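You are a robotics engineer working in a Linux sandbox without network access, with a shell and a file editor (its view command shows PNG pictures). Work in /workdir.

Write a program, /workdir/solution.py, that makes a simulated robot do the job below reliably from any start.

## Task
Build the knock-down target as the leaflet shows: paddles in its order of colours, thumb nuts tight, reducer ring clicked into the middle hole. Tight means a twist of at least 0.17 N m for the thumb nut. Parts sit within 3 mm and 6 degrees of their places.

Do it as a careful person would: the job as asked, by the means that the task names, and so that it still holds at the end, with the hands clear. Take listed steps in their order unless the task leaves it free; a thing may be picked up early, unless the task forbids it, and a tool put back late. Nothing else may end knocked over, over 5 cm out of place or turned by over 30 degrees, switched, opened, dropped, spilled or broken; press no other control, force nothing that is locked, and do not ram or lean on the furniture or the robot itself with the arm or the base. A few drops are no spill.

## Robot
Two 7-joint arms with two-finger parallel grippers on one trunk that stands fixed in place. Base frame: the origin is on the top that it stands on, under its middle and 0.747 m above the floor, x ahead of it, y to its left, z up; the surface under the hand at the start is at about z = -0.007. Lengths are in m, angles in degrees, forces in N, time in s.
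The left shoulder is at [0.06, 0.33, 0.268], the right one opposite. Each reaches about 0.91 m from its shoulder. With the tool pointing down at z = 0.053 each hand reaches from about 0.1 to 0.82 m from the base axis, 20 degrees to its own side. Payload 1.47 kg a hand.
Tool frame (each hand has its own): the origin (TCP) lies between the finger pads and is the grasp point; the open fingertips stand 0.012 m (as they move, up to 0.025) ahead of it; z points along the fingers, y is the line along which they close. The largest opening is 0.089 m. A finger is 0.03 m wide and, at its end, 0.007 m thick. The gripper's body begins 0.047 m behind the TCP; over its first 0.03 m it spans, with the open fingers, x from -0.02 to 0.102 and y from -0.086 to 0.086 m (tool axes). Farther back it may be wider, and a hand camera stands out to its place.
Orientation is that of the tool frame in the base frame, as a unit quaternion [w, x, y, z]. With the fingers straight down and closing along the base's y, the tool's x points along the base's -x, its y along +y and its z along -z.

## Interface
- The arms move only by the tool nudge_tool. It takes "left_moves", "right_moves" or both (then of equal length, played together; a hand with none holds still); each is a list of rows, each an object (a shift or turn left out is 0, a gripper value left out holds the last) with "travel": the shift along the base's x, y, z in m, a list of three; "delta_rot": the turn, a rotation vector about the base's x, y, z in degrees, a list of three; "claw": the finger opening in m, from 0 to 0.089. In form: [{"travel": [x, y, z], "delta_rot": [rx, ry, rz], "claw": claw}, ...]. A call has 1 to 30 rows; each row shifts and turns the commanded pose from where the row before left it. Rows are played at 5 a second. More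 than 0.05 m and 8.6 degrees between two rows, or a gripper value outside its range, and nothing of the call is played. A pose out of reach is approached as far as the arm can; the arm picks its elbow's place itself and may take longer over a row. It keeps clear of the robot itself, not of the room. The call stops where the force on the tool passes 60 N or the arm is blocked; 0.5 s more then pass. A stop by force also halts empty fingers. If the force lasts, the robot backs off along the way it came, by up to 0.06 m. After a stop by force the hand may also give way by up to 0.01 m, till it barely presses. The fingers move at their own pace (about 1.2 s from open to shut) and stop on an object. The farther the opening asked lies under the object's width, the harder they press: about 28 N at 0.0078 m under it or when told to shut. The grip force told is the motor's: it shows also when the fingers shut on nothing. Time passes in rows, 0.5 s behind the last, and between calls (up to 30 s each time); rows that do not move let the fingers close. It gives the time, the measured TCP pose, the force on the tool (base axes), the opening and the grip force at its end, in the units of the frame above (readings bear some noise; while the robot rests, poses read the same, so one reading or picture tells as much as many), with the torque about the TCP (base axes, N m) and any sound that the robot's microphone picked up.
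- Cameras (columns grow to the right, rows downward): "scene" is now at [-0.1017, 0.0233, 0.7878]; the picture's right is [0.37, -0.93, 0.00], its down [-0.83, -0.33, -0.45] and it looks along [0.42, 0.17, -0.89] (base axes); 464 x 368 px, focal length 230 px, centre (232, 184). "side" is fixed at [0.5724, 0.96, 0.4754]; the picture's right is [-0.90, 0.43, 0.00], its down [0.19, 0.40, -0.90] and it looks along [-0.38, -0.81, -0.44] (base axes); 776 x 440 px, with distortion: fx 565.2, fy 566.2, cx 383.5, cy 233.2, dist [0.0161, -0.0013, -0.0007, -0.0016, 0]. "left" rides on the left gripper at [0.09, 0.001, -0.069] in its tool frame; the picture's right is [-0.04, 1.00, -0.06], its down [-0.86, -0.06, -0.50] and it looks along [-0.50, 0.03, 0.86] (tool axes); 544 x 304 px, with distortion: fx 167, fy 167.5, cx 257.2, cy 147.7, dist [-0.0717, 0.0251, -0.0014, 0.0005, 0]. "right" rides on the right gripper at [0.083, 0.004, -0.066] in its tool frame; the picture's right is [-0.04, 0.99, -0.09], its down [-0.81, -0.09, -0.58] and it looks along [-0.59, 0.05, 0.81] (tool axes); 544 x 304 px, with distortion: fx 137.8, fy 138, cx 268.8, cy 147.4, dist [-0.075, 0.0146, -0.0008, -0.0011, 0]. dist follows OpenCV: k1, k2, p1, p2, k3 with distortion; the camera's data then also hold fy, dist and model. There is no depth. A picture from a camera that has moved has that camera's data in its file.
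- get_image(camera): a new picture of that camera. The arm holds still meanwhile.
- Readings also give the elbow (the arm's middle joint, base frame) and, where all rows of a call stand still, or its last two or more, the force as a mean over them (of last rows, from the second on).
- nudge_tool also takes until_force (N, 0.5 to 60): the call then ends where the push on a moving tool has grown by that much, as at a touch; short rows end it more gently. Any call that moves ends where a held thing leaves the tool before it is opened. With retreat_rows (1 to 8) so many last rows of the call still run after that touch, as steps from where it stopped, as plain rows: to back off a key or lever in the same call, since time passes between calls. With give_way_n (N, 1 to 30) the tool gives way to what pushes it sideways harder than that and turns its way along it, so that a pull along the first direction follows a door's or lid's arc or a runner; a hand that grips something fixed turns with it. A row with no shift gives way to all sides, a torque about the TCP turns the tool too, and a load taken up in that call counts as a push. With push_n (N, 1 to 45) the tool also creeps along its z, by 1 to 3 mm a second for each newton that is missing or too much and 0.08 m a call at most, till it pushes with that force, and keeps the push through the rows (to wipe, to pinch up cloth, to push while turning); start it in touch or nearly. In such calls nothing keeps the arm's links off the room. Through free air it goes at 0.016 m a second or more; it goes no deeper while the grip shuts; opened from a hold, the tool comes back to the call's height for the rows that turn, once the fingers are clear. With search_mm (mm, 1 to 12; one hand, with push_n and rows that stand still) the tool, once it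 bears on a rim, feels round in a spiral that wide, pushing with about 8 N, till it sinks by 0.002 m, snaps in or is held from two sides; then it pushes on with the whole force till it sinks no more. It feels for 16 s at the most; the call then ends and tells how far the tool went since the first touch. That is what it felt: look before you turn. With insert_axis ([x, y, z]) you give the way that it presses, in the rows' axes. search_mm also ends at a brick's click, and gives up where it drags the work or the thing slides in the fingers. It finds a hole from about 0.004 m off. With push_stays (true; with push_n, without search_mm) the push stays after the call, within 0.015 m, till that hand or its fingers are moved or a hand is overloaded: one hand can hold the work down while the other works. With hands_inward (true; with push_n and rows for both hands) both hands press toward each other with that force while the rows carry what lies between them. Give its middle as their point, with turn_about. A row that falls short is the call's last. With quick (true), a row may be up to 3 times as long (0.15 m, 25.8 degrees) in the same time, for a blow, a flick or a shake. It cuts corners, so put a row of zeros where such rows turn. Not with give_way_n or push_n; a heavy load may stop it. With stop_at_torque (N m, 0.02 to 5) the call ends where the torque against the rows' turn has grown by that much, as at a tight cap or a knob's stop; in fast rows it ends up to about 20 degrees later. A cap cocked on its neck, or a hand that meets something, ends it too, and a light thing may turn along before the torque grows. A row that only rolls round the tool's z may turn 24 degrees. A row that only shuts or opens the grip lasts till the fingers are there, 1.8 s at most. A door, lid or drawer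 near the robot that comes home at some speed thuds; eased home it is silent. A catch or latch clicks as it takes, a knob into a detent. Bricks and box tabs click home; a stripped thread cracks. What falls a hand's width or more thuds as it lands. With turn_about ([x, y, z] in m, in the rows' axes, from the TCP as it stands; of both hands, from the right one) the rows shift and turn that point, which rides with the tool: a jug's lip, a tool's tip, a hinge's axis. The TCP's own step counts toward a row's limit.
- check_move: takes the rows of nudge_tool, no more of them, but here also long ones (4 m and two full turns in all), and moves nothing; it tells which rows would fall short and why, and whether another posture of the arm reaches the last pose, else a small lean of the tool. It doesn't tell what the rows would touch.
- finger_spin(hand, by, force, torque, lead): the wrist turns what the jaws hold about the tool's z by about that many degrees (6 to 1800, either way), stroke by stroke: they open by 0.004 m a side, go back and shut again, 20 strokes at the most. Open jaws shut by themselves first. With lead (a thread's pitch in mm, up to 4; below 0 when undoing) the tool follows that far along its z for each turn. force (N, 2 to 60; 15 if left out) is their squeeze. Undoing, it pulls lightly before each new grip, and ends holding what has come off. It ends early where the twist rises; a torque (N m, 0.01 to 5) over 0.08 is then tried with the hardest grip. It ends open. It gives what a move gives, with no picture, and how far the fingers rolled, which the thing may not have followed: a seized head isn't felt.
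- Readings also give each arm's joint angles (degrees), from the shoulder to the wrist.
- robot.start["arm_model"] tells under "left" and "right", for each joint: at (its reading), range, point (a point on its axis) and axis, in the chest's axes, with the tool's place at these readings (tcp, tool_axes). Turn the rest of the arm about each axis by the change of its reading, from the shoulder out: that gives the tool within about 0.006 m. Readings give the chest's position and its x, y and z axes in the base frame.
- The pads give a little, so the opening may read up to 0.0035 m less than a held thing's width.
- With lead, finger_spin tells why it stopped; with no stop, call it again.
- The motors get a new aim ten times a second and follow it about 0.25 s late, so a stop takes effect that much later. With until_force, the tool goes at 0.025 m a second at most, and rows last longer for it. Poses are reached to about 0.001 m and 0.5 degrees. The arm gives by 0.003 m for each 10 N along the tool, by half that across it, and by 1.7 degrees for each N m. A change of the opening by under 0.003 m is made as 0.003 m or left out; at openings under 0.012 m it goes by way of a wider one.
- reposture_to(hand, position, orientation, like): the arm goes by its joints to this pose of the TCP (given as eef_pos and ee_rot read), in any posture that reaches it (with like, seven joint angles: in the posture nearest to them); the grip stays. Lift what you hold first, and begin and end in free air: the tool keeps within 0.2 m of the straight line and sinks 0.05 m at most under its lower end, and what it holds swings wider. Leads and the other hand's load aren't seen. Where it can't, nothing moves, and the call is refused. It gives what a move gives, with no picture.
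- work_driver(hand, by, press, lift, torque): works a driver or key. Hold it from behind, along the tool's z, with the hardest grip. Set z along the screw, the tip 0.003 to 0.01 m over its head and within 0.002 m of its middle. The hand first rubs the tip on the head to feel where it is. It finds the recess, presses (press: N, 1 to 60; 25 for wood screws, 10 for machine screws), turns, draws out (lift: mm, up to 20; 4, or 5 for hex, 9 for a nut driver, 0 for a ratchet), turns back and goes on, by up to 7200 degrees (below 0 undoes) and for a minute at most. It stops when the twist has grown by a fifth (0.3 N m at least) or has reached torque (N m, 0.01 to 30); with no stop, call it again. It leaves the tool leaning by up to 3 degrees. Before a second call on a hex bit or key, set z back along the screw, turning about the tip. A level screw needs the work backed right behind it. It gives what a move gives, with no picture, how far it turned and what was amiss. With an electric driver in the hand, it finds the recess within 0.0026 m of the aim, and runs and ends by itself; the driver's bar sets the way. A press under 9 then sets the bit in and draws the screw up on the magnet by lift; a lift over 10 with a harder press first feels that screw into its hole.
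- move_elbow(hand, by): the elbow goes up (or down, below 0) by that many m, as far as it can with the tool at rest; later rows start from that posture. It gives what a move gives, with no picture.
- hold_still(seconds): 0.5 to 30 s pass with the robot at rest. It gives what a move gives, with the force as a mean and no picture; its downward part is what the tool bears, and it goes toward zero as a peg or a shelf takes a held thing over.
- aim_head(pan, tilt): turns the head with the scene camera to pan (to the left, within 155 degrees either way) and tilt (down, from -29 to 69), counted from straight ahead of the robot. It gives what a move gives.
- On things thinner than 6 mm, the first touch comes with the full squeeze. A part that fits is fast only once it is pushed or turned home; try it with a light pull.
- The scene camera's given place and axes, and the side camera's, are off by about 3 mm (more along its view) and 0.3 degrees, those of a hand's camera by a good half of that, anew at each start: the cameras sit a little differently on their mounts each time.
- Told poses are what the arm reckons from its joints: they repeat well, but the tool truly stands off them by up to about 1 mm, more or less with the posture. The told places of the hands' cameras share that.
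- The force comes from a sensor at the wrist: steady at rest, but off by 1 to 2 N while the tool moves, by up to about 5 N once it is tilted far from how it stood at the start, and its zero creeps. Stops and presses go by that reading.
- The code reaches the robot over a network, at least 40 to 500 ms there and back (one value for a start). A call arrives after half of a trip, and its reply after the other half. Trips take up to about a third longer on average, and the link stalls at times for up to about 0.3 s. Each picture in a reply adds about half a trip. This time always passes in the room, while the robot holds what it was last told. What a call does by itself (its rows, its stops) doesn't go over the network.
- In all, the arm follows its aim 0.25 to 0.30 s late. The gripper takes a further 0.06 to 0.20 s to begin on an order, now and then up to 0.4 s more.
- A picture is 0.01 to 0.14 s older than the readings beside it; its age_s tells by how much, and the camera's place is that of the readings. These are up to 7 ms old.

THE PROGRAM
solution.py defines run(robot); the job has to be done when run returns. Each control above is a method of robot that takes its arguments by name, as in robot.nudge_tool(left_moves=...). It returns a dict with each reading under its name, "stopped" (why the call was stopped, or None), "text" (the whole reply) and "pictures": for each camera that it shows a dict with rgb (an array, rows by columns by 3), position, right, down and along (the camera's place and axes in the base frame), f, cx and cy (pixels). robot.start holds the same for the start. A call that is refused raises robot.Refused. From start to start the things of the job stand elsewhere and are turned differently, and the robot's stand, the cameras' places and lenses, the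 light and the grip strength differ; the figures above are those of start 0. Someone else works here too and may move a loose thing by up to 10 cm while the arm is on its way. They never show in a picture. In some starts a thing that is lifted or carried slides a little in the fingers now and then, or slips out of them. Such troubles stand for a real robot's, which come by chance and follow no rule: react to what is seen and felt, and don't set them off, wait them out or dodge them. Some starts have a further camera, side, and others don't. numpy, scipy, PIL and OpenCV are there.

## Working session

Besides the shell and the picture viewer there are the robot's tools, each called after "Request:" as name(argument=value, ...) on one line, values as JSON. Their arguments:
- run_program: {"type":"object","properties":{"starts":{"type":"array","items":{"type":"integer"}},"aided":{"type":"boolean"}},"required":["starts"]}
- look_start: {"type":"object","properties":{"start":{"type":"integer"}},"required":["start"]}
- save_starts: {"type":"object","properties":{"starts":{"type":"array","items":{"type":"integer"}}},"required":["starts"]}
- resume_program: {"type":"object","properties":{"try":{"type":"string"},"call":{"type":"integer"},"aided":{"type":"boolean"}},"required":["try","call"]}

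Start 0 reads:
clock: 0.0
left_eef_pos: [0.3672, 0.5253, 0.3413]
left_ee_rot: [0.0, 0.0, 1.0, 0.0]
left_ft_force: [0.0, 0.0, 0.0]
left_ft_torque: [0.0, 0.0, 0.0]
left_finger_gap: 0.0889
left_grip_force: 0.0
left_joint angles: [-61.9, -24.6, 23.2, 120.0, 9.5, 82.9, 138.2]
left_elbow: [0.041, 0.251, 0.5551]
right_eef_pos: [0.4612, 0.0392, 0.2693]
right_ee_rot: [0.0, 0.0, 1.0, 0.0]
right_ft_force: [0.0, 0.0, 0.0]
right_ft_torque: [0.0, 0.0, 0.0]
right_finger_gap: 0.0889
right_grip_force: 0.0
right_joint angles: [36.5, 13.5, 7.0, 93.4, -1.7, 73.2, -136.2]
right_elbow: [0.1519, -0.2539, 0.541]
chest position: [-0.0, -0.0, 0.2679]
chest axes: [[1.0, 0.0, 0.0], [0.0, 1.0, 0.0], [0.0, 0.0, 1.0]]
head pan, tilt: [21.8, 63.3]
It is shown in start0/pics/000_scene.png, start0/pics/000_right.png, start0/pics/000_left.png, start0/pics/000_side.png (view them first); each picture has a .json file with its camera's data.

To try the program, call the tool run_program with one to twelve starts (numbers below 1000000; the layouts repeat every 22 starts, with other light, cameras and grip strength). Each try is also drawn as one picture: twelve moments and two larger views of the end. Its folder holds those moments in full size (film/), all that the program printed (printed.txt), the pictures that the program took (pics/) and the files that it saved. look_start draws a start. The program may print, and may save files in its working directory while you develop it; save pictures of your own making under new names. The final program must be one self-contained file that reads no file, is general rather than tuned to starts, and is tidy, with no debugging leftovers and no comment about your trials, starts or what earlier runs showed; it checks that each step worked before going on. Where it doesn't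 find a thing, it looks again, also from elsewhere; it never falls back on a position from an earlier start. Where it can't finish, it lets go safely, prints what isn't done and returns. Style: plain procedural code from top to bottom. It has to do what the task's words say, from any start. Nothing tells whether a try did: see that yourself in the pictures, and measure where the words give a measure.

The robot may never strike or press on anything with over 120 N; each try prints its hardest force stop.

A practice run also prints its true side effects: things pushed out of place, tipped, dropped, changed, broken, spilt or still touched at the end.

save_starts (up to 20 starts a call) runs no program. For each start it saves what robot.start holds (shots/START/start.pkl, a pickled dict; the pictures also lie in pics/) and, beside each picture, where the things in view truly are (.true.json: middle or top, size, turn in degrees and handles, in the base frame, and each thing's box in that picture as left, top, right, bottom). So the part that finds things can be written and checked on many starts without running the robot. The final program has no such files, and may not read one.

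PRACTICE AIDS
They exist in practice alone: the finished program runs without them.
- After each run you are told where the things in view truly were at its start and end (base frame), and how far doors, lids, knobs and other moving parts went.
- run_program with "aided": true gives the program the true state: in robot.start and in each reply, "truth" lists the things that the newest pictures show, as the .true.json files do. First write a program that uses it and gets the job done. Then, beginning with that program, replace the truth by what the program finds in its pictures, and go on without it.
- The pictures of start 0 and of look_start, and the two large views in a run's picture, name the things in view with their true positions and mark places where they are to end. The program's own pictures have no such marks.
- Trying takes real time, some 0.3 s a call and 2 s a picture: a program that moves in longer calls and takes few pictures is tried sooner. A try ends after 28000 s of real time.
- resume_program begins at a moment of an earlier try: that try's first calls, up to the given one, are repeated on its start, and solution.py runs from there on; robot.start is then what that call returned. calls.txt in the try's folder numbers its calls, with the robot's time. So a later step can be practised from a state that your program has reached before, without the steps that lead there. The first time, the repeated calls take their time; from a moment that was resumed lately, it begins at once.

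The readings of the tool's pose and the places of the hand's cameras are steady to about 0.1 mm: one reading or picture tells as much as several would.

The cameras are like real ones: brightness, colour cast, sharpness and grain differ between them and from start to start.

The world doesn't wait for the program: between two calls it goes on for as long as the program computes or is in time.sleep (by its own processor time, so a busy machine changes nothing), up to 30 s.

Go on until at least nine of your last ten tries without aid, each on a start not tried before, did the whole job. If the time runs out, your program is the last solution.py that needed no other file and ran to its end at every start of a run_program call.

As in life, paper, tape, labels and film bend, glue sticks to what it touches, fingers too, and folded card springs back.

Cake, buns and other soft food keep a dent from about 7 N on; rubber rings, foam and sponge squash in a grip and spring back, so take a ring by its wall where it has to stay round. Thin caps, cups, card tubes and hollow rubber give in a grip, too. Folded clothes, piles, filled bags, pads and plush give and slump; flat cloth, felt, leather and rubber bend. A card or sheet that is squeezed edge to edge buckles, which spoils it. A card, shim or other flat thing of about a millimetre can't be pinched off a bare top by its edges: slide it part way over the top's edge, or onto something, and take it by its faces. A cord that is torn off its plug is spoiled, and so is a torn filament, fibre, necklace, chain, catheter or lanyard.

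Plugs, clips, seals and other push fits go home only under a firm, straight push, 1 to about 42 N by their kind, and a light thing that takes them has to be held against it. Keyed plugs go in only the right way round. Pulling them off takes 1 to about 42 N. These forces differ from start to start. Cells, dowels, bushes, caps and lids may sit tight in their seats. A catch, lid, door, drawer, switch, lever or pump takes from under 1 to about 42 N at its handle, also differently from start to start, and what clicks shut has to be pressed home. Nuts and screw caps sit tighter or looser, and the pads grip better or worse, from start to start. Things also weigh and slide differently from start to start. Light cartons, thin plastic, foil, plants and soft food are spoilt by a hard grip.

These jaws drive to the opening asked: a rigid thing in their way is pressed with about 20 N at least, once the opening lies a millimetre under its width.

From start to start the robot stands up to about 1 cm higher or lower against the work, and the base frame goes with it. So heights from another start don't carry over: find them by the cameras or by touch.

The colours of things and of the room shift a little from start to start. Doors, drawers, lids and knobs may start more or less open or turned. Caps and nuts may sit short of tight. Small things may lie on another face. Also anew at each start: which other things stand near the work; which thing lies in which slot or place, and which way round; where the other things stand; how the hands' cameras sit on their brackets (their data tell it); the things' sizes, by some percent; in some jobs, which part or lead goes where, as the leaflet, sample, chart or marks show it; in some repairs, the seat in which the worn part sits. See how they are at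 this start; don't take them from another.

```bash
cd /workdir; ls -laR . | head -50; cat start0/pics/*.json
```

```text
.:
total 16
drwxr-xr-x  4 agent agent 4096 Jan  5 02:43 .
drwxr-xr-x 22 root  root  4096 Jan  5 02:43 ..
drwxr-xr-x  2 agent agent 4096 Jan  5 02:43 pics
drwxr-xr-x  3 agent agent 4096 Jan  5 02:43 start0

./pics:
total 8
drwxr-xr-x 2 agent agent 4096 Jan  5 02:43 .
drwxr-xr-x 4 agent agent 4096 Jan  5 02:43 ..

./start0:
total 12
drwxr-xr-x 3 agent agent 4096 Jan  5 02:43 .
drwxr-xr-x 4 agent agent 4096 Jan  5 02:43 ..
drwxr-xr-x 2 agent agent 4096 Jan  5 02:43 pics

./start0/pics:
total 1320
drwxr-xr-x 2 agent agent   4096 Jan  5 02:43 .
drwxr-xr-x 3 agent agent   4096 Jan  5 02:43 ..
-rw-r--r-- 1 agent agent    272 Jan  1  1970 000_left.json
-rw-r--r-- 1 agent agent 256645 Jan  1  1970 000_left.png
-rw-r--r-- 1 agent agent    277 Jan  1  1970 000_right.json
-rw-r--r-- 1 agent agent 245183 Jan  1  1970 000_right.png
-rw-r--r-- 1 agent agent    199 Jan  1  1970 000_scene.json
-rw-r--r-- 1 agent agent 269770 Jan  1  1970 000_scene.png
-rw-r--r-- 1 agent agent    275 Jan  1  1970 000_side.json
-rw-r--r-- 1 agent agent 550554 Jan  1  1970 000_side.png
{"position": [0.2771, 0.526, 0.409], "right": [0.0358, 0.9977, 0.058], "down": [0.8642, -0.06, 0.4995], "along": [0.5019, 0.0323, -0.8644], "f": 167.0, "cx": 257.2, "cy": 147.7, "fy": 167.5, "dist": [-0.0717, 0.0251, -0.0014, 0.0005, 0], "model": "radial", "age_s": 0.018}{"position": [0.3775, 0.0421, 0.3341], "right": [0.0425, 0.9948, 0.0922], "down": [0.8078, -0.0885, 0.5827], "along": [0.5878, 0.0497, -0.8075], "f": 137.8, "cx": 268.8, "cy": 147.4, "fy": 138.0, "dist": [-0.075, 0.0146, -0.0008, -0.0011, 0], "model": "radial", "age_s": 0.032}{"position": [-0.1017, 0.0233, 0.7878], "right": [0.3706, -0.9288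, 0.0], "down": [-0.8299, -0.3312, -0.4491], "along": [0.4171, 0.1664, -0.8935], "f": 230.4, "cx": 232.0, "cy": 184.0, "age_s": 0.042}{"position": [0.5724, 0.96, 0.4754], "right": [-0.9044, 0.4266, 0.0], "down": [0.1895, 0.4016, -0.896], "along": [-0.3823, -0.8104, -0.4441], "f": 565.2, "cx": 383.5, "cy": 233.2, "fy": 566.2, "dist": [0.0161, -0.0013, -0.0007, -0.0016, 0], "model": "radial", "age_s": 0.032}
```

View /workdir/start0/pics/000_scene.png

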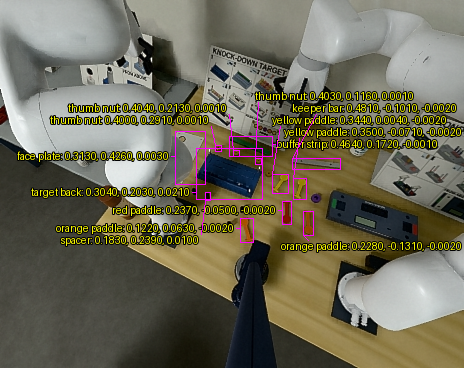

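View /workdir/start0/pics/000_right.png

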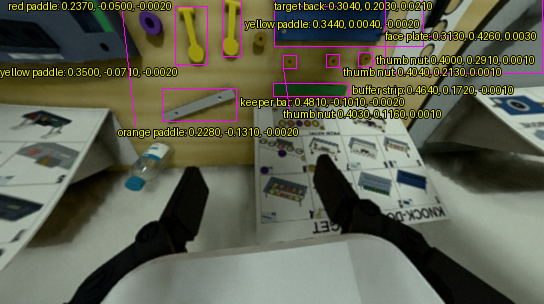

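View /workdir/start0/pics/000_left.png

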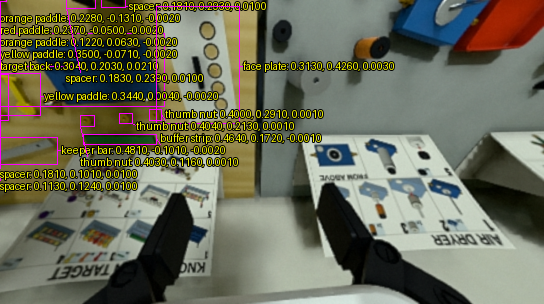

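View /workdir/start0/pics/000_side.png

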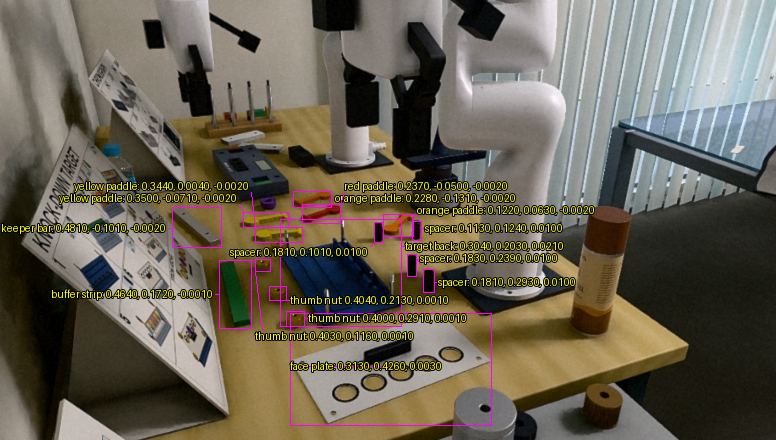

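Request:
save_starts(starts=[0,1,2,3,4,5,6,7,8,9,10,11,12,13,14,15,16,17,18,19])

```text
shots/0: start.pkl, pics/000_scene.true.json, pics/000_right.true.json, pics/000_left.true.json, pics/000_side.true.json
shots/1: start.pkl, pics/000_scene.true.json, pics/000_right.true.json, pics/000_left.true.json, pics/000_side.true.json
shots/2: start.pkl, pics/000_scene.true.json, pics/000_right.true.json, pics/000_left.true.json, pics/000_side.true.json
shots/3: start.pkl, pics/000_scene.true.json, pics/000_right.true.json, pics/000_left.true.json, pics/000_side.true.json
shots/4: start.pkl, pics/000_scene.true.json, pics/000_right.true.json, pics/000_left.true.json, pics/000_side.true.json
shots/5: start.pkl, pics/000_scene.true.json, pics/000_right.true.json, pics/000_left.true.json, pics/000_side.true.json
shots/6: start.pkl, pics/000_scene.true.json, pics/000_right.true.json, pics/000_left.true.json, pics/000_side.true.json
shots/7: start.pkl, pics/000_scene.true.json, pics/000_right.true.json, pics/000_left.true.json, pics/000_side.true.json
shots/8: start.pkl, pics/000_scene.true.json, pics/000_right.true.json, pics/000_left.true.json, pics/000_side.true.json
shots/9: start.pkl, pics/000_scene.true.json, pics/000_right.true.json, pics/000_left.true.json, pics/000_side.true.json
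shots/10: start.pkl, pics/000_scene.true.json, pics/000_right.true.json, pics/000_left.true.json, pics/000_side.true.json
shots/11: start.pkl, pics/000_scene.true.json, pics/000_right.true.json, pics/000_left.true.json, pics/000_side.true.json
shots/12: start.pkl, pics/000_scene.true.json, pics/000_right.true.json, pics/000_left.true.json, pics/000_side.true.json
shots/13: start.pkl, pics/000_scene.true.json, pics/000_right.true.json, pics/000_left.true.json, pics/000_side.true.json
shots/14: start.pkl, pics/000_scene.true.json, pics/000_right.true.json, pics/000_left.true.json, pics/000_side.true.json
shots/15: start.pkl, pics/000_scene.true.json, pics/000_right.true.json, pics/000_left.true.json, pics/000_side.true.json
shots/16: start.pkl, pics/000_scene.true.json, pics/000_right.true.json, pics/000_left.true.json, pics/000_side.true.json
shots/17: start.pkl, pics/000_scene.true.json, pics/000_right.true.json, pics/000_left.true.json, pics/000_side.true.json
shots/18: start.pkl, pics/000_scene.true.json, pics/000_right.true.json, pics/000_left.true.json, pics/000_side.true.json
shots/19: start.pkl, pics/000_scene.true.json, pics/000_right.true.json, pics/000_left.true.json, pics/000_side.true.json
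```

```bash
cd /workdir; ls -R shots | head -40; nproc; free -g; python3 -c "import cv2,scipy,numpy;print(cv2.__version__,scipy.__version__,numpy.__version__)"; python3 --version; pip list 2>/dev/null
```

```text
shots:
0
1
10
11
12
13
14
15
16
17
18
19
2
3
4
5
6
7
8
9

shots/0:
pics
start.pkl

shots/0/pics:
000_left.json
000_left.png
000_left.true.json
000_right.json
000_right.png
000_right.true.json
000_scene.json
000_scene.png
000_scene.true.json
000_side.json
000_side.png
000_side.true.json

2
               total        used        free      shared  buff/cache   available
Mem:               3           0           3           0           0           3
Swap:              0           0           0
4.12.0 1.16.1 2.3.5
Python 3.13.15
```

```bash
cd /workdir; for c in scene side; do cat shots/0/pics/000_$c.true.json; echo; echo; done; python3 -c "
import pickle
d=pickle.load(open('shots/0/start.pkl','rb'))
for k,v in d.items():
    if k!='pictures': print(k,':',v)
for k,v in d['pictures'].items(): print(k,{a:(b if a!='rgb' else b.shape) for a,b in v.items()})
"
```

```text
{"time_s": 0.0, "things": [{"name": "target back", "centre": [0.304, 0.203, 0.021], "size": [0.232, 0.126, 0.056], "yaw": -91.0, "tilt": 0, "foot_top_z": [-0.007, 0.049], "box": [196, 148, 262, 199]}, {"name": "buffer strip", "centre": [0.464, 0.172, -0.001], "size": [0.184, 0.023, 0.012], "yaw": -95.0, "tilt": 0, "foot_top_z": [-0.007, 0.004], "box": [229, 136, 272, 156]}, {"name": "yellow paddle", "centre": [0.35, -0.071, -0.002], "size": [0.031, 0.086, 0.01], "yaw": -92.0, "tilt": 0, "foot_top_z": [-0.007, 0.003], "box": [293, 178, 306, 199]}, {"name": "orange paddle", "centre": [0.228, -0.131, -0.002], "size": [0.031, 0.086, 0.01], "yaw": 106.0, "tilt": 0, "foot_top_z": [-0.007, 0.003], "box":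 [303, 211, 313, 235]}, {"name": "red paddle", "centre": [0.237, -0.05, -0.002], "size": [0.031, 0.086, 0.01], "yaw": 106.0, "tilt": 0, "foot_top_z": [-0.007, 0.003], "box": [282, 201, 291, 224]}, {"name": "orange paddle", "centre": [0.122, 0.063, -0.002], "size": [0.031, 0.086, 0.01], "yaw": -54.0, "tilt": 0, "foot_top_z": [-0.007, 0.003], "box": [240, 218, 253, 242]}, {"name": "yellow paddle", "centre": [0.344, 0.004, -0.002], "size": [0.031, 0.086, 0.01], "yaw": -104.0, "tilt": 0, "foot_top_z": [-0.007, 0.003], "box": [272, 174, 288, 193]}, {"name": "keeper bar", "centre": [0.481, -0.101, -0.002], "size": [0.188, 0.021, 0.011], "yaw": -76.0, "tilt": 0, "foot_top_z": [-0.007, 0.003], "box": [292, 158, 340, 169]}, {"name": "spacer", "centre": [0.181, 0.293, 0.01], "size": [0.015, 0.015, 0.035], "yaw": -158.0, "tilt": 0, "foot_top_z": [-0.007, 0.027]}, {"name": "spacer", "centre": [0.183, 0.239, 0.01], "size": [0.015, 0.015, 0.035], "yaw": 149.0, "tilt": 0, "foot_top_z": [-0.007, 0.027], "box": [205, 192, 210, 200]}, {"name": "spacer", "centre": [0.181, 0.101, 0.01], "size": [0.015, 0.015, 0.035], "yaw": 175.0, "tilt": 0, "foot_top_z": [-0.007, 0.027]}, {"name": "spacer", "centre": [0.113, 0.124, 0.01], "size": [0.015, 0.015, 0.035], "yaw": -178.0, "tilt": 0, "foot_top_z": [-0.007, 0.027]}, {"name": "face plate", "centre": [0.313, 0.426, 0.003], "size": [0.232, 0.126, 0.021], "yaw": 3.0, "tilt": 0, "foot_top_z": [-0.007, 0.014], "box": [175, 131, 205, 184]}, {"name": "thumb nut", "centre": [0.4, 0.291, 0.001], "size": [0.024, 0.024, 0.015], "yaw": 153.0, "tilt": 0, "foot_top_z": [-0.007, 0.008], "box": [215, 145, 221, 151]}, {"name": "thumb nut", "centre": [0.404, 0.213, 0.001], "size": [0.024, 0.024, 0.015], "yaw": -141.0, "tilt": 0, "foot_top_z": [-0.007, 0.008], "box":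 [233, 150, 239, 156]}, {"name": "thumb nut", "centre": [0.403, 0.116, 0.001], "size": [0.024, 0.024, 0.015], "yaw": 154.0, "tilt": 0, "foot_top_z": [-0.007, 0.008], "box": [255, 158, 261, 164]}]}

{"time_s": 0.0, "things": [{"name": "target back", "centre": [0.304, 0.203, 0.021], "size": [0.232, 0.126, 0.056], "yaw": -91.0, "tilt": 0, "foot_top_z": [-0.007, 0.049], "box": [280, 219, 401, 326]}, {"name": "buffer strip", "centre": [0.464, 0.172, -0.001], "size": [0.184, 0.023, 0.012], "yaw": -95.0, "tilt": 0, "foot_top_z": [-0.007, 0.004], "box": [219, 260, 251, 328]}, {"name": "yellow paddle", "centre": [0.35, -0.071, -0.002], "size": [0.031, 0.086, 0.01], "yaw": -92.0, "tilt": 0, "foot_top_z": [-0.007, 0.003], "box": [243, 212, 288, 227]}, {"name": "orange paddle", "centre": [0.228, -0.131, -0.002], "size": [0.031, 0.086, 0.01], "yaw": 106.0, "tilt": 0, "foot_top_z": [-0.007, 0.003], "box": [293, 191, 331, 207]}, {"name": "red paddle", "centre": [0.237, -0.05, -0.002], "size": [0.031, 0.086, 0.01], "yaw": 106.0, "tilt": 0, "foot_top_z": [-0.007, 0.003], "box": [302, 204, 340, 223]}, {"name": "orange paddle", "centre": [0.122, 0.063, -0.002], "size": [0.031, 0.086, 0.01], "yaw": -54.0, "tilt": 0, "foot_top_z": [-0.007, 0.003], "box": [383, 214, 413, 236]}, {"name": "yellow paddle", "centre": [0.344, 0.004, -0.002], "size": [0.031, 0.086, 0.01], "yaw": -104.0, "tilt": 0, "foot_top_z": [-0.007, 0.003], "box": [255, 227, 302, 242]}, {"name": "keeper bar", "centre": [0.481, -0.101, -0.002], "size": [0.188, 0.021, 0.011], "yaw": -76.0, "tilt": 0, "foot_top_z": [-0.007, 0.003], "box": [172, 207, 221, 247]}, {"name": "spacer", "centre": [0.181, 0.293, 0.01], "size": [0.015, 0.015, 0.035], "yaw": -158.0, "tilt": 0, "foot_top_z": [-0.007, 0.027], "box": [423, 269, 434, 292]}, {"name":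 "spacer", "centre": [0.183, 0.239, 0.01], "size": [0.015, 0.015, 0.035], "yaw": 149.0, "tilt": 0, "foot_top_z": [-0.007, 0.027], "box": [407, 254, 416, 276]}, {"name": "spacer", "centre": [0.181, 0.101, 0.01], "size": [0.015, 0.015, 0.035], "yaw": 175.0, "tilt": 0, "foot_top_z": [-0.007, 0.027], "box": [374, 222, 383, 242]}, {"name": "spacer", "centre": [0.113, 0.124, 0.01], "size": [0.015, 0.015, 0.035], "yaw": -178.0, "tilt": 0, "foot_top_z": [-0.007, 0.027], "box": [412, 221, 421, 240]}, {"name": "face plate", "centre": [0.313, 0.426, 0.003], "size": [0.232, 0.126, 0.021], "yaw": 3.0, "tilt": 0, "foot_top_z": [-0.007, 0.014], "box": [290, 313, 491, 425]}, {"name": "thumb nut", "centre": [0.4, 0.291, 0.001], "size": [0.024, 0.024, 0.015], "yaw": 153.0, "tilt": 0, "foot_top_z": [-0.007, 0.008], "box": [286, 311, 304, 326]}, {"name": "thumb nut", "centre": [0.404, 0.213, 0.001], "size": [0.024, 0.024, 0.015], "yaw": -141.0, "tilt": 0, "foot_top_z": [-0.007, 0.008], "box": [269, 286, 286, 300]}, {"name": "thumb nut", "centre": [0.403, 0.116, 0.001], "size": [0.024, 0.024, 0.015], "yaw": 154.0, "tilt": 0, "foot_top_z": [-0.007, 0.008], "box": [255, 259, 270, 271]}]}

stopped : None
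text : clock: 0.0
left_eef_pos: [0.3672, 0.5253, 0.3413]
left_ee_rot: [0.0, 0.0, 1.0, 0.0]
left_ft_force: [0.0, 0.0, 0.0]
left_ft_torque: [0.0, 0.0, 0.0]
left_finger_gap: 0.0889
left_grip_force: 0.0
left_joint angles: [-61.9, -24.6, 23.2, 120.0, 9.5, 82.9, 138.2]
left_elbow: [0.041, 0.251, 0.5551]
right_eef_pos: [0.4612, 0.0392, 0.2693]
right_ee_rot: [0.0, 0.0, 1.0, 0.0]
right_ft_force: [0.0, 0.0, 0.0]
right_ft_torque: [0.0, 0.0, 0.0]
right_finger_gap: 0.0889
right_grip_force: 0.0
right_joint angles: [36.5, 13.5, 7.0, 93.4, -1.7, 73.2, -136.2]
right_elbow: [0.1519, -0.2539, 0.541]
chest position: [-0.0, -0.0, 0.2679]
chest axes: [[1.0, 0.0, 0.0], [0.0, 1.0, 0.0], [0.0, 0.0, 1.0]]
head pan, tilt: [21.8, 63.3]
clock : 0.0
left_eef_pos : [0.3672, 0.5253, 0.3413]
left_ee_rot : [0.0, 0.0, 1.0, 0.0]
left_ft_force : [0.0, 0.0, 0.0]
left_ft_torque : [0.0, 0.0, 0.0]
left_finger_gap : 0.0889
left_grip_force : 0.0
left_joint angles : [-61.9, -24.6, 23.2, 120.0, 9.5, 82.9, 138.2]
left_elbow : [0.041, 0.251, 0.5551]
right_eef_pos : [0.4612, 0.0392, 0.2693]
right_ee_rot : [0.0, 0.0, 1.0, 0.0]
right_ft_force : [0.0, 0.0, 0.0]
right_ft_torque : [0.0, 0.0, 0.0]
right_finger_gap : 0.0889
right_grip_force : 0.0
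right_joint angles : [36.5, 13.5, 7.0, 93.4, -1.7, 73.2, -136.2]
right_elbow : [0.1519, -0.2539, 0.541]
chest position : [-0.0, -0.0, 0.2679]
chest axes : [[1.0, 0.0, 0.0], [0.0, 1.0, 0.0], [0.0, 0.0, 1.0]]
head pan, tilt : [21.8, 63.3]
arm_model : {'left': {'at': [-61.87, -24.58, 23.18, 120.01, 9.48, 82.9, 138.21], 'range': [[-175.0, 175.0], [-116.0, 118.0], [-175.0, 175.0], [-3.0, 181.0], [-175.0, 175.0], [-95.0, 178.0], [-175.0, 175.0]], 'point': [[0.06, 0.33, 0.0], [0.06, 0.33, 0.0], [0.0025, 0.2225, 0.2665], [0.0414, 0.2515, 0.2866], [0.3105, 0.4747, 0.32], [0.3105, 0.4747, 0.32], [0.3671, 0.5253, 0.223]], 'axis': [[0.0, 0.0, -1.0], [-0.8819, 0.4715, 0.0], [0.1961, 0.3669, -0.9094], [-0.6419, 0.7491, 0.1638], [-0.74, -0.6612, 0.1237], [-0.6663, 0.7457, 0.0002], [0.0002, -0.0001, 1.0]], 'slides': [False, False, False, False, False, False, False], 'tcp': [0.3671, 0.5253, 0.0732], 'tool_axes': [[-1.0, 0.0003, 0.0002], [0.0003, 1.0, 0.0001], [-0.0002, 0.0001, -1.0]]}, 'right': {'at': [36.51, 13.47, 6.97, 93.41, -1.69, 73.25, -136.21], 'range': [[-175.0, 175.0], [-116.0, 118.0], [-175.0, 175.0], [-3.0, 181.0], [-175.0, 175.0], [-95.0, 178.0], [-175.0, 175.0]], 'point': [[0.06, -0.33, 0.0], [0.06, -0.33, 0.0], [0.1148, -0.2894, 0.285], [0.1518, -0.2541, 0.2728], [0.4063, -0.0134, 0.2482], [0.4063, -0.0134, 0.2482], [0.4611, 0.0391, 0.1512]], 'axis': [[0.0, 0.0, 1.0], [-0.5949, 0.8038, 0.0], [0.1872, 0.1385, 0.9725], [-0.6854, 0.7276, 0.0283], [0.6913, 0.6624, -0.2886], [-0.6919, 0.722, 0.0], [-0.0002, -0.0002, -1.0]], 'slides': [False, False, False, False, False, False, False], 'tcp': [0.4611, 0.0391, 0.0014], 'tool_axes': [[-1.0, 0.0003, 0.0002], [0.0003, 1.0, -0.0002], [-0.0002, -0.0002, -1.0]]}}
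scene {'position': array([-0.1017,  0.0233,  0.7878]), 'right': array([ 0.3706, -0.9288,  0.    ]), 'down': array([-0.8299, -0.3312, -0.4491]), 'along': array([ 0.4171,  0.1664, -0.8935]), 'f': 230.4, 'cx': 232.0, 'cy': 184.0, 'age_s': 0.042, 'rgb': (368, 464, 3)}
right {'position': array([0.3775, 0.0421, 0.3341]), 'right': array([0.0425, 0.9948, 0.0922]), 'down': array([ 0.8078, -0.0885,  0.5827]), 'along': array([ 0.5878,  0.0497, -0.8075]), 'f': 137.8, 'cx': 268.8, 'cy': 147.4, 'fy': 138.0, 'dist': array([-0.075 ,  0.0146, -0.0008, -0.0011,  0.    ]), 'model': 'radial', 'age_s': 0.032, 'rgb': (304, 544, 3)}
left {'position': array([0.2771, 0.526 , 0.409 ]), 'right': array([0.0358, 0.9977, 0.058 ]), 'down': array([ 0.8642, -0.06  ,  0.4995]), 'along': array([ 0.5019,  0.0323, -0.8644]), 'f': 167.0, 'cx': 257.2, 'cy': 147.7, 'fy': 167.5, 'dist': array([-0.0717,  0.0251, -0.0014,  0.0005,  0.    ]), 'model': 'radial', 'age_s': 0.018, 'rgb': (304, 544, 3)}
side {'position': array([0.5724, 0.96  , 0.4754]), 'right': array([-0.9044,  0.4266,  0.    ]), 'down': array([ 0.1895,  0.4016, -0.896 ]), 'along': array([-0.3823, -0.8104, -0.4441]), 'f': 565.2, 'cx': 383.5, 'cy': 233.2, 'fy': 566.2, 'dist': array([ 0.0161, -0.0013, -0.0007, -0.0016,  0.    ]), 'model': 'radial', 'age_s': 0.032, 'rgb': (440, 776, 3)}
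```

```bash
cd /workdir; mkdir -p v; cat > tools.py <<'E'
import json,glob,pickle,numpy as np,cv2
def truth(s):
    out=[]
    for f in sorted(glob.glob(f'/workdir/shots/{s}/pics/*.true.json')):
        for t in json.load(open(f))['things']:
            if not any(o['name']==t['name'] and o['centre']==t['centre'] for o in out): out.append(t)
    return out
def start(s): return pickle.load(open(f'/workdir/shots/{s}/start.pkl','rb'))
def save(name,rgb,k=1,interp=cv2.INTER_CUBIC):
    if k!=1: rgb=cv2.resize(rgb,None,fx=k,fy=k,interpolation=interp)
    if rgb.ndim==3: rgb=rgb[...,::-1]
    cv2.imwrite('/workdir/v/'+name+'.png',rgb)
def grid(ims,n):
    h=max(i.shape[0] for i in ims);w=max(i.shape[1] for i in ims)
    r=(len(ims)+n-1)//n
    G=np.zeros((r*h,n*w,3),np.uint8)
    for k,i in enumerate(ims):
        if i.ndim==2:i=np.dstack([i]*3)
        G[k//n*h:k//n*h+i.shape[0],k%n*w:k%n*w+i.shape[1]]=i
    return G
E
python3 -c "
from tools import *
for s in range(20):
    d=start(s)
    print('==',s,d['left_eef_pos'],d['right_eef_pos'],d['head pan, tilt'],{k:(round(v['f']),v['rgb'].shape[:2]) for k,v in d['pictures'].items()})
    for t in sorted(truth(s),key=lambda t:t['name']):
        if s<6 or t['name'] in ('target back','face plate','reducer ring'): print('  ',{k:v for k,v in t.items() if k!='box'}.values())
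save('s0',start(0)['pictures']['side']['rgb'],2)
save('s0s',start(0)['pictures']['scene']['rgb'],3)
"
```

```text
== 0 [0.3672, 0.5253, 0.3413] [0.4612, 0.0392, 0.2693] [21.8, 63.3] {'scene': (230, (368, 464)), 'right': (138, (304, 544)), 'left': (167, (304, 544)), 'side': (565, (440, 776))}
   dict_values(['buffer strip', [0.464, 0.172, -0.001], [0.184, 0.023, 0.012], -95.0, 0, [-0.007, 0.004]])
   dict_values(['face plate', [0.313, 0.426, 0.003], [0.232, 0.126, 0.021], 3.0, 0, [-0.007, 0.014]])
   dict_values(['keeper bar', [0.481, -0.101, -0.002], [0.188, 0.021, 0.011], -76.0, 0, [-0.007, 0.003]])
   dict_values(['orange paddle', [0.228, -0.131, -0.002], [0.031, 0.086, 0.01], 106.0, 0, [-0.007, 0.003]])
   dict_values(['orange paddle', [0.122, 0.063, -0.002], [0.031, 0.086, 0.01], -54.0, 0, [-0.007, 0.003]])
   dict_values(['red paddle', [0.237, -0.05, -0.002], [0.031, 0.086, 0.01], 106.0, 0, [-0.007, 0.003]])
   dict_values(['spacer', [0.181, 0.293, 0.01], [0.015, 0.015, 0.035], -158.0, 0, [-0.007, 0.027]])
   dict_values(['spacer', [0.183, 0.239, 0.01], [0.015, 0.015, 0.035], 149.0, 0, [-0.007, 0.027]])
   dict_values(['spacer', [0.181, 0.101, 0.01], [0.015, 0.015, 0.035], 175.0, 0, [-0.007, 0.027]])
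   dict_values(['spacer', [0.113, 0.124, 0.01], [0.015, 0.015, 0.035], -178.0, 0, [-0.007, 0.027]])
   dict_values(['target back', [0.304, 0.203, 0.021], [0.232, 0.126, 0.056], -91.0, 0, [-0.007, 0.049]])
   dict_values(['thumb nut', [0.4, 0.291, 0.001], [0.024, 0.024, 0.015], 153.0, 0, [-0.007, 0.008]])
   dict_values(['thumb nut', [0.404, 0.213, 0.001], [0.024, 0.024, 0.015], -141.0, 0, [-0.007, 0.008]])
   dict_values(['thumb nut', [0.403, 0.116, 0.001], [0.024, 0.024, 0.015], 154.0, 0, [-0.007, 0.008]])
   dict_values(['yellow paddle', [0.35, -0.071, -0.002], [0.031, 0.086, 0.01], -92.0, 0, [-0.007, 0.003]])
   dict_values(['yellow paddle', [0.344, 0.004, -0.002], [0.031, 0.086, 0.01], -104.0, 0, [-0.007, 0.003]])
== 1 [0.3629, 0.5283, 0.3405] [0.4583, 0.0655, 0.2667] [17.1, 64.1] {'scene': (181, (368, 464)), 'right': (241, (304, 544)), 'left': (148, (304, 544)), 'side': (537, (440, 776))}
   dict_values(['buffer strip', [0.476, 0.213, 0.001], [0.2, 0.025, 0.013], -91.0, 0, [-0.006, 0.007]])
   dict_values(['face plate', [0.27, 0.428, 0.006], [0.253, 0.137, 0.023], -2.0, 0, [-0.006, 0.018]])
   dict_values(['keeper bar', [0.487, -0.039, 0.0], [0.204, 0.023, 0.012], -81.0, 0, [-0.006, 0.006]])
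   dict_values(['orange paddle', [0.261, -0.042, 0.0], [0.034, 0.094, 0.011], 80.0, 0, [-0.006, 0.005]])
   dict_values(['orange paddle', [0.368, 0.016, 0.0], [0.034, 0.094, 0.011], 95.0, 0, [-0.006, 0.005]])
   dict_values(['red paddle', [0.273, -0.111, 0.0], [0.034, 0.094, 0.011], -69.0, 0, [-0.006, 0.005]])
   dict_values(['spacer', [0.183, 0.266, 0.013], [0.017, 0.017, 0.038], -142.0, 0, [-0.006, 0.032]])
   dict_values(['spacer', [0.199, 0.169, 0.013], [0.017, 0.017, 0.038], 179.0, 0, [-0.006, 0.032]])
   dict_values(['spacer', [0.135, 0.191, 0.013], [0.017, 0.017, 0.038], 158.0, 0, [-0.006, 0.032]])
   dict_values(['spacer', [0.225, 0.034, 0.013], [0.017, 0.017, 0.038], 178.0, 0, [-0.006, 0.032]])
   dict_values(['target back', [0.297, 0.209, 0.025], [0.253, 0.137, 0.061], -87.0, 0, [-0.006, 0.055]])
   dict_values(['thumb nut', [0.432, 0.295, 0.003], [0.026, 0.026, 0.017], 174.0, 0, [-0.006, 0.011]])
   dict_values(['thumb nut', [0.409, 0.227, 0.003], [0.026, 0.026, 0.017], -174.0, 0, [-0.006, 0.011]])
   dict_values(['thumb nut', [0.41, 0.136, 0.003], [0.026, 0.026, 0.017], -160.0, 0, [-0.006, 0.011]])
   dict_values(['yellow paddle', [0.135, 0.045, 0.0], [0.034, 0.094, 0.011], -75.0, 0, [-0.006, 0.005]])
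   dict_values(['yellow paddle', [0.383, -0.072, 0.0], [0.034, 0.094, 0.011], -96.0, 0, [-0.006, 0.005]])
== 2 [0.394, 0.5242, 0.3046] [0.4625, 0.0191, 0.2883] [23.8, 63.3] {'scene': (175, (368, 464)), 'right': (184, (304, 544)), 'left': (172, (304, 544)), 'side': (597, (440, 776))}
   dict_values(['buffer strip', [0.487, 0.183, 0.001], [0.202, 0.026, 0.013], -86.0, 0, [-0.005, 0.007]])
   dict_values(['face plate', [0.264, 0.413, 0.006], [0.255, 0.138, 0.023], 14.0, 0, [-0.005, 0.018]])
   dict_values(['keeper bar', [0.508, -0.046, 0.0], [0.206, 0.023, 0.012], -80.0, 0, [-0.005, 0.006]])
   dict_values(['orange paddle', [0.276, -0.055, 0.0], [0.034, 0.095, 0.011], 88.0, 0, [-0.005, 0.005]])
   dict_values(['orange paddle', [0.182, 0.01, 0.0], [0.034, 0.095, 0.011], -111.0, 0, [-0.005, 0.005]])
   dict_values(['red paddle', [0.405, -0.003, 0.0], [0.034, 0.095, 0.011], -96.0, 0, [-0.005, 0.005]])
   dict_values(['spacer', [0.166, 0.161, 0.014], [0.017, 0.017, 0.038], -161.0, 0, [-0.005, 0.033]])
   dict_values(['spacer', [0.176, 0.253, 0.014], [0.017, 0.017, 0.038], -139.0, 0, [-0.005, 0.033]])
   dict_values(['spacer', [0.233, 0.111, 0.014], [0.017, 0.017, 0.038], 154.0, 0, [-0.005, 0.033]])
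   dict_values(['spacer', [0.17, 0.071, 0.014], [0.017, 0.017, 0.038], 169.0, 0, [-0.005, 0.033]])
   dict_values(['target back', [0.328, 0.169, 0.025], [0.255, 0.138, 0.062], -87.0, 0, [-0.005, 0.056]])
   dict_values(['thumb nut', [0.434, 0.243, 0.003], [0.027, 0.027, 0.017], -161.0, 0, [-0.005, 0.012]])
   dict_values(['thumb nut', [0.434, 0.187, 0.003], [0.027, 0.027, 0.017], -158.0, 0, [-0.005, 0.012]])
   dict_values(['thumb nut', [0.447, 0.143, 0.003], [0.027, 0.027, 0.017], -163.0, 0, [-0.005, 0.012]])
   dict_values(['yellow paddle', [0.28, -0.162, 0.0], [0.034, 0.095, 0.011], 101.0, 0, [-0.005, 0.005]])
   dict_values(['yellow paddle', [0.424, -0.067, 0.0], [0.034, 0.095, 0.011], -75.0, 0, [-0.005, 0.005]])
== 3 [0.3411, 0.313, 0.3402] [0.4624, 0.0167, 0.2879] [4.3, 66.5] {'scene': (185, (368, 464)), 'right': (163, (304, 544)), 'left': (172, (304, 544)), 'side': (597, (440, 776))}
   dict_values(['buffer strip', [0.421, 0.077, -0.003], [0.187, 0.024, 0.012], -97.0, 0, [-0.009, 0.003]])
   dict_values(['face plate', [0.314, 0.338, 0.002], [0.236, 0.128, 0.022], -4.0, 0, [-0.009, 0.013]])
   dict_values(['keeper bar', [0.385, -0.207, -0.003], [0.191, 0.022, 0.011], -89.0, 0, [-0.009, 0.002]])
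   dict_values(['orange paddle', [0.317, -0.085, -0.004], [0.031, 0.087, 0.01], -102.0, 0, [-0.009, 0.001]])
   dict_values(['orange paddle', [0.121, -0.054, -0.004], [0.031, 0.087, 0.01], -130.0, 0, [-0.009, 0.001]])
   dict_values(['red paddle', [0.246, -0.134, -0.004], [0.031, 0.087, 0.01], -89.0, 0, [-0.009, 0.001]])
   dict_values(['spacer', [0.109, 0.201, 0.009], [0.016, 0.016, 0.035], 159.0, 0, [-0.009, 0.027]])
   dict_values(['spacer', [0.089, 0.09, 0.009], [0.016, 0.016, 0.035], -171.0, 0, [-0.009, 0.027]])
   dict_values(['spacer', [0.196, -0.021, 0.009], [0.016, 0.016, 0.035], 176.0, 0, [-0.009, 0.027]])
   dict_values(['spacer', [0.062, 0.128, 0.009], [0.016, 0.016, 0.035], 167.0, 0, [-0.009, 0.027]])
   dict_values(['target back', [0.257, 0.123, 0.02], [0.236, 0.128, 0.057], -98.0, 0, [-0.009, 0.048]])
   dict_values(['thumb nut', [0.358, 0.154, -0.001], [0.025, 0.025, 0.016], -166.0, 0, [-0.009, 0.007]])
   dict_values(['thumb nut', [0.376, 0.114, -0.001], [0.025, 0.025, 0.016], 155.0, 0, [-0.009, 0.007]])
   dict_values(['thumb nut', [0.342, 0.027, -0.001], [0.025, 0.025, 0.016], 162.0, 0, [-0.009, 0.007]])
   dict_values(['yellow paddle', [0.121, -0.142, -0.004], [0.031, 0.087, 0.01], -83.0, 0, [-0.009, 0.001]])
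   dict_values(['yellow paddle', [0.186, -0.199, -0.004], [0.031, 0.087, 0.01], -108.0, 0, [-0.009, 0.001]])
== 4 [0.3992, 0.5012, 0.3378] [0.4615, -0.0285, 0.2411] [19.4, 63.5] {'scene': (189, (368, 464)), 'right': (147, (304, 544)), 'left': (157, (304, 544)), 'side': (603, (440, 776))}
   dict_values(['buffer strip', [0.511, 0.156, 0.004], [0.187, 0.024, 0.012], -98.0, 0, [-0.002, 0.009]])
   dict_values(['face plate', [0.312, 0.39, 0.009], [0.237, 0.128, 0.022], -10.0, 0, [-0.002, 0.019]])
   dict_values(['keeper bar', [0.504, -0.098, 0.003], [0.191, 0.022, 0.011], -92.0, 0, [-0.002, 0.009]])
   dict_values(['orange paddle', [0.357, -0.119, 0.003], [0.032, 0.088, 0.01], -99.0, 0, [-0.002, 0.008]])
   dict_values(['orange paddle', [0.175, -0.012, 0.003], [0.032, 0.088, 0.01], -112.0, 0, [-0.002, 0.008]])
   dict_values(['red paddle', [0.235, -0.081, 0.003], [0.032, 0.088, 0.01], 71.0, 0, [-0.002, 0.008]])
   dict_values(['spacer', [0.208, 0.214, 0.015], [0.016, 0.016, 0.035], 153.0, 0, [-0.002, 0.033]])
   dict_values(['spacer', [0.213, 0.088, 0.015], [0.016, 0.016, 0.035], 161.0, 0, [-0.002, 0.033]])
   dict_values(['spacer', [0.244, 0.215, 0.015], [0.016, 0.016, 0.035], 166.0, 0, [-0.002, 0.033]])
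   dict_values(['spacer', [0.236, 0.038, 0.015], [0.016, 0.016, 0.035], -145.0, 0, [-0.002, 0.033]])
   dict_values(['target back', [0.359, 0.157, 0.026], [0.237, 0.128, 0.057], -93.0, 0, [-0.002, 0.055]])
   dict_values(['thumb nut', [0.409, -0.162, 0.006], [0.025, 0.025, 0.016], 173.0, 0, [-0.002, 0.014]])
   dict_values(['thumb nut', [0.469, 0.192, 0.006], [0.025, 0.025, 0.016], -175.0, 0, [-0.002, 0.014]])
   dict_values(['thumb nut', [0.456, 0.111, 0.006], [0.025, 0.025, 0.016], 175.0, 0, [-0.002, 0.014]])
   dict_values(['yellow paddle', [0.183, -0.144, 0.003], [0.032, 0.088, 0.01], 73.0, 0, [-0.002, 0.008]])
   dict_values(['yellow paddle', [0.409, -0.036, 0.003], [0.032, 0.088, 0.01], -109.0, 0, [-0.002, 0.008]])
== 5 [0.4363, 0.4552, 0.3235] [0.4622, 0.0251, 0.2944] [14.3, 63.6] {'scene': (233, (368, 464)), 'right': (127, (304, 544)), 'left': (146, (304, 544)), 'side': (592, (440, 776))}
   dict_values(['buffer strip', [0.478, 0.175, 0.001], [0.185, 0.023, 0.012], -78.0, 0, [-0.004, 0.007]])
   dict_values(['face plate', [0.323, 0.451, 0.006], [0.234, 0.127, 0.021], 9.0, 0, [-0.004, 0.017]])
   dict_values(['keeper bar', [0.533, -0.044, 0.001], [0.189, 0.021, 0.011], -72.0, 0, [-0.004, 0.006]])
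   dict_values(['orange paddle', [0.257, -0.16, 0.0], [0.031, 0.087, 0.01], 144.0, 0, [-0.004, 0.005]])
   dict_values(['orange paddle', [0.396, 0.065, 0.0], [0.031, 0.087, 0.01], 114.0, 0, [-0.004, 0.005]])
   dict_values(['red paddle', [0.136, 0.083, 0.0], [0.031, 0.087, 0.01], -47.0, 0, [-0.004, 0.005]])
   dict_values(['spacer', [0.146, 0.165, 0.013], [0.016, 0.016, 0.035], -156.0, 0, [-0.004, 0.03]])
   dict_values(['spacer', [0.174, 0.291, 0.013], [0.016, 0.016, 0.035], -152.0, 0, [-0.004, 0.03]])
   dict_values(['spacer', [0.145, 0.253, 0.013], [0.016, 0.016, 0.035], -171.0, 0, [-0.004, 0.03]])
   dict_values(['spacer', [0.167, 0.142, 0.013], [0.016, 0.016, 0.035], -135.0, 0, [-0.004, 0.03]])
   dict_values(['target back', [0.296, 0.241, 0.024], [0.234, 0.127, 0.057], -76.0, 0, [-0.004, 0.052]])
   dict_values(['thumb nut', [0.406, 0.324, 0.003], [0.024, 0.024, 0.016], 170.0, 0, [-0.004, 0.011]])
   dict_values(['thumb nut', [0.414, -0.094, 0.003], [0.024, 0.024, 0.016], 175.0, 0, [-0.004, 0.011]])
   dict_values(['thumb nut', [0.41, 0.207, 0.003], [0.024, 0.024, 0.016], -157.0, 0, [-0.004, 0.011]])
   dict_values(['yellow paddle', [0.245, -0.061, 0.0], [0.031, 0.087, 0.01], -83.0, 0, [-0.004, 0.005]])
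   dict_values(['yellow paddle', [0.28, 0.044, 0.0], [0.031, 0.087, 0.01], -94.0, 0, [-0.004, 0.005]])
== 6 [0.435, 0.4644, 0.3236] [0.5497, -0.3303, 0.2162] [22.3, 57.0] {'scene': (185, (368, 464)), 'right': (159, (304, 544)), 'left': (167, (304, 544)), 'side': (597, (440, 776))}
   dict_values(['face plate', [0.35, 0.434, 0.008], [0.222, 0.12, 0.02], -5.0, 0, [-0.002, 0.018]])
   dict_values(['target back', [0.329, 0.189, 0.024], [0.222, 0.12, 0.054], -92.0, 0, [-0.002, 0.051]])
== 7 [0.4237, 0.4808, 0.2471] [0.3891, 0.0437, 0.3132] [24.1, 61.1] {'scene': (216, (368, 464)), 'right': (173, (304, 544)), 'left': (174, (304, 544)), 'side': (597, (440, 776))}
   dict_values(['face plate', [0.262, 0.469, 0.005], [0.223, 0.121, 0.02], 8.0, 0, [-0.006, 0.015]])
   dict_values(['target back', [0.312, 0.23, 0.021], [0.223, 0.121, 0.054], -82.0, 0, [-0.006, 0.048]])
== 8 [0.3944, 0.5054, 0.3124] [0.463, -0.0003, 0.2597] [13.5, 62.8] {'scene': (187, (368, 464)), 'right': (139, (304, 544)), 'left': (161, (304, 544)), 'side': (542, (440, 776))}
   dict_values(['face plate', [0.342, 0.399, 0.011], [0.25, 0.136, 0.023], 16.0, 0, [0.0, 0.023]])
   dict_values(['target back', [0.338, 0.165, 0.03], [0.25, 0.136, 0.06], -93.0, 0, [0.0, 0.06]])
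== 9 [0.3945, 0.4073, 0.3331] [0.55, -0.3307, 0.2161] [18.9, 63.9] {'scene': (238, (368, 464)), 'right': (159, (304, 544)), 'left': (160, (304, 544)), 'side': (603, (440, 776))}
   dict_values(['face plate', [0.309, 0.431, 0.008], [0.244, 0.132, 0.022], -7.0, 0, [-0.003, 0.019]])
   dict_values(['target back', [0.298, 0.17, 0.026], [0.244, 0.132, 0.059], -96.0, 0, [-0.003, 0.056]])
== 10 [0.4087, 0.4258, 0.2966] [0.4622, -0.019, 0.3315] [6.4, 63.3] {'scene': (219, (368, 464)), 'right': (154, (304, 544)), 'left': (170, (304, 544)), 'side': (609, (440, 776))}
   dict_values(['face plate', [0.434, 0.348, 0.004], [0.239, 0.13, 0.022], -17.0, 0, [-0.007, 0.015]])
   dict_values(['target back', [0.384, 0.089, 0.022], [0.239, 0.13, 0.058], -102.0, 0, [-0.007, 0.051]])
== 11 [0.3925, 0.5065, 0.2882] [0.5216, 0.027, 0.2748] [17.7, 63.8] {'scene': (220, (368, 464)), 'right': (158, (304, 544)), 'left': (163, (304, 544)), 'side': (591, (440, 776))}
   dict_values(['face plate', [0.331, 0.456, 0.003], [0.259, 0.14, 0.024], 5.0, 0, [-0.009, 0.015]])
   dict_values(['target back', [0.32, 0.184, 0.022], [0.259, 0.14, 0.063], -89.0, 0, [-0.009, 0.054]])
== 12 [0.3935, 0.5335, 0.2815] [0.4622, 0.0236, 0.2733] [26.7, 63.9] {'scene': (175, (368, 464)), 'right': (169, (304, 544)), 'left': (123, (304, 544)), 'side': (542, (440, 776))}
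   dict_values(['face plate', [0.322, 0.471, 0.002], [0.227, 0.123, 0.021], 6.0, 0, [-0.009, 0.012]])
   dict_values(['target back', [0.274, 0.224, 0.019], [0.227, 0.123, 0.055], -88.0, 0, [-0.009, 0.046]])
== 13 [0.4431, 0.4914, 0.2809] [0.5501, -0.3305, 0.281] [13.6, 63.0] {'scene': (173, (368, 464)), 'right': (136, (304, 544)), 'left': (147, (304, 544)), 'side': (603, (440, 776))}
   dict_values(['face plate', [0.328, 0.406, 0.011], [0.245, 0.133, 0.022], -5.0, 0, [0.0, 0.022]])
   dict_values(['target back', [0.3, 0.165, 0.029], [0.245, 0.133, 0.059], -87.0, 0, [0.0, 0.059]])
== 14 [0.3787, 0.2659, 0.295] [0.4526, -0.0981, 0.2647] [2.6, 63.5] {'scene': (192, (368, 464)), 'right': (174, (304, 544)), 'left': (166, (304, 544)), 'side': (603, (440, 776))}
   dict_values(['face plate', [0.451, 0.325, 0.001], [0.234, 0.127, 0.021], -9.0, 0, [-0.01, 0.012]])
   dict_values(['target back', [0.359, 0.082, 0.018], [0.234, 0.127, 0.056], -98.0, 0, [-0.01, 0.047]])
== 15 [0.4681, 0.437, 0.3327] [0.4621, 0.0208, 0.2973] [9.6, 62.1] {'scene': (221, (368, 464)), 'right': (177, (304, 544)), 'left': (182, (304, 544)), 'side': (609, (440, 776))}
   dict_values(['face plate', [0.353, 0.402, 0.007], [0.251, 0.136, 0.023], -3.0, 0, [-0.004, 0.019]])
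   dict_values(['target back', [0.337, 0.165, 0.026], [0.251, 0.136, 0.061], -90.0, 0, [-0.004, 0.056]])
== 16 [0.4488, 0.4476, 0.2589] [0.5434, -0.0103, 0.2737] [15.7, 62.7] {'scene': (202, (368, 464)), 'right': (192, (304, 544)), 'left': (128, (304, 544)), 'side': (580, (440, 776))}
   dict_values(['face plate', [0.365, 0.371, 0.008], [0.23, 0.125, 0.021], 6.0, 0, [-0.003, 0.018]])
   dict_values(['target back', [0.358, 0.169, 0.025], [0.23, 0.125, 0.056], -88.0, 0, [-0.003, 0.053]])
== 17 [0.393, 0.506, 0.3454] [0.3901, 0.0377, 0.3131] [19.9, 63.7] {'scene': (217, (368, 464)), 'right': (180, (304, 544)), 'left': (176, (304, 544)), 'side': (534, (440, 776))}
   dict_values(['face plate', [0.232, 0.456, 0.008], [0.236, 0.128, 0.022], 1.0, 0, [-0.003, 0.019]])
   dict_values(['target back', [0.322, 0.185, 0.026], [0.236, 0.128, 0.057], -86.0, 0, [-0.003, 0.054]])
== 18 [0.3833, 0.5134, 0.2894] [0.4536, 0.0889, 0.2754] [22.6, 63.2] {'scene': (222, (368, 464)), 'right': (175, (304, 544)), 'left': (167, (304, 544)), 'side': (591, (440, 776))}
   dict_values(['face plate', [0.291, 0.422, 0.003], [0.23, 0.125, 0.021], 19.0, 0, [-0.008, 0.013]])
   dict_values(['target back', [0.331, 0.211, 0.02], [0.23, 0.125, 0.056], -94.0, 0, [-0.008, 0.048]])
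== 19 [0.3494, 0.5371, 0.3467] [0.3887, 0.0453, 0.2833] [14.1, 60.3] {'scene': (225, (368, 464)), 'right': (147, (304, 544)), 'left': (165, (304, 544)), 'side': (597, (440, 776))}
   dict_values(['face plate', [0.367, 0.407, 0.009], [0.256, 0.139, 0.023], 1.0, 0, [-0.003, 0.021]])
   dict_values(['target back', [0.322, 0.17, 0.028], [0.256, 0.139, 0.062], -87.0, 0, [-0.003, 0.059]])
```

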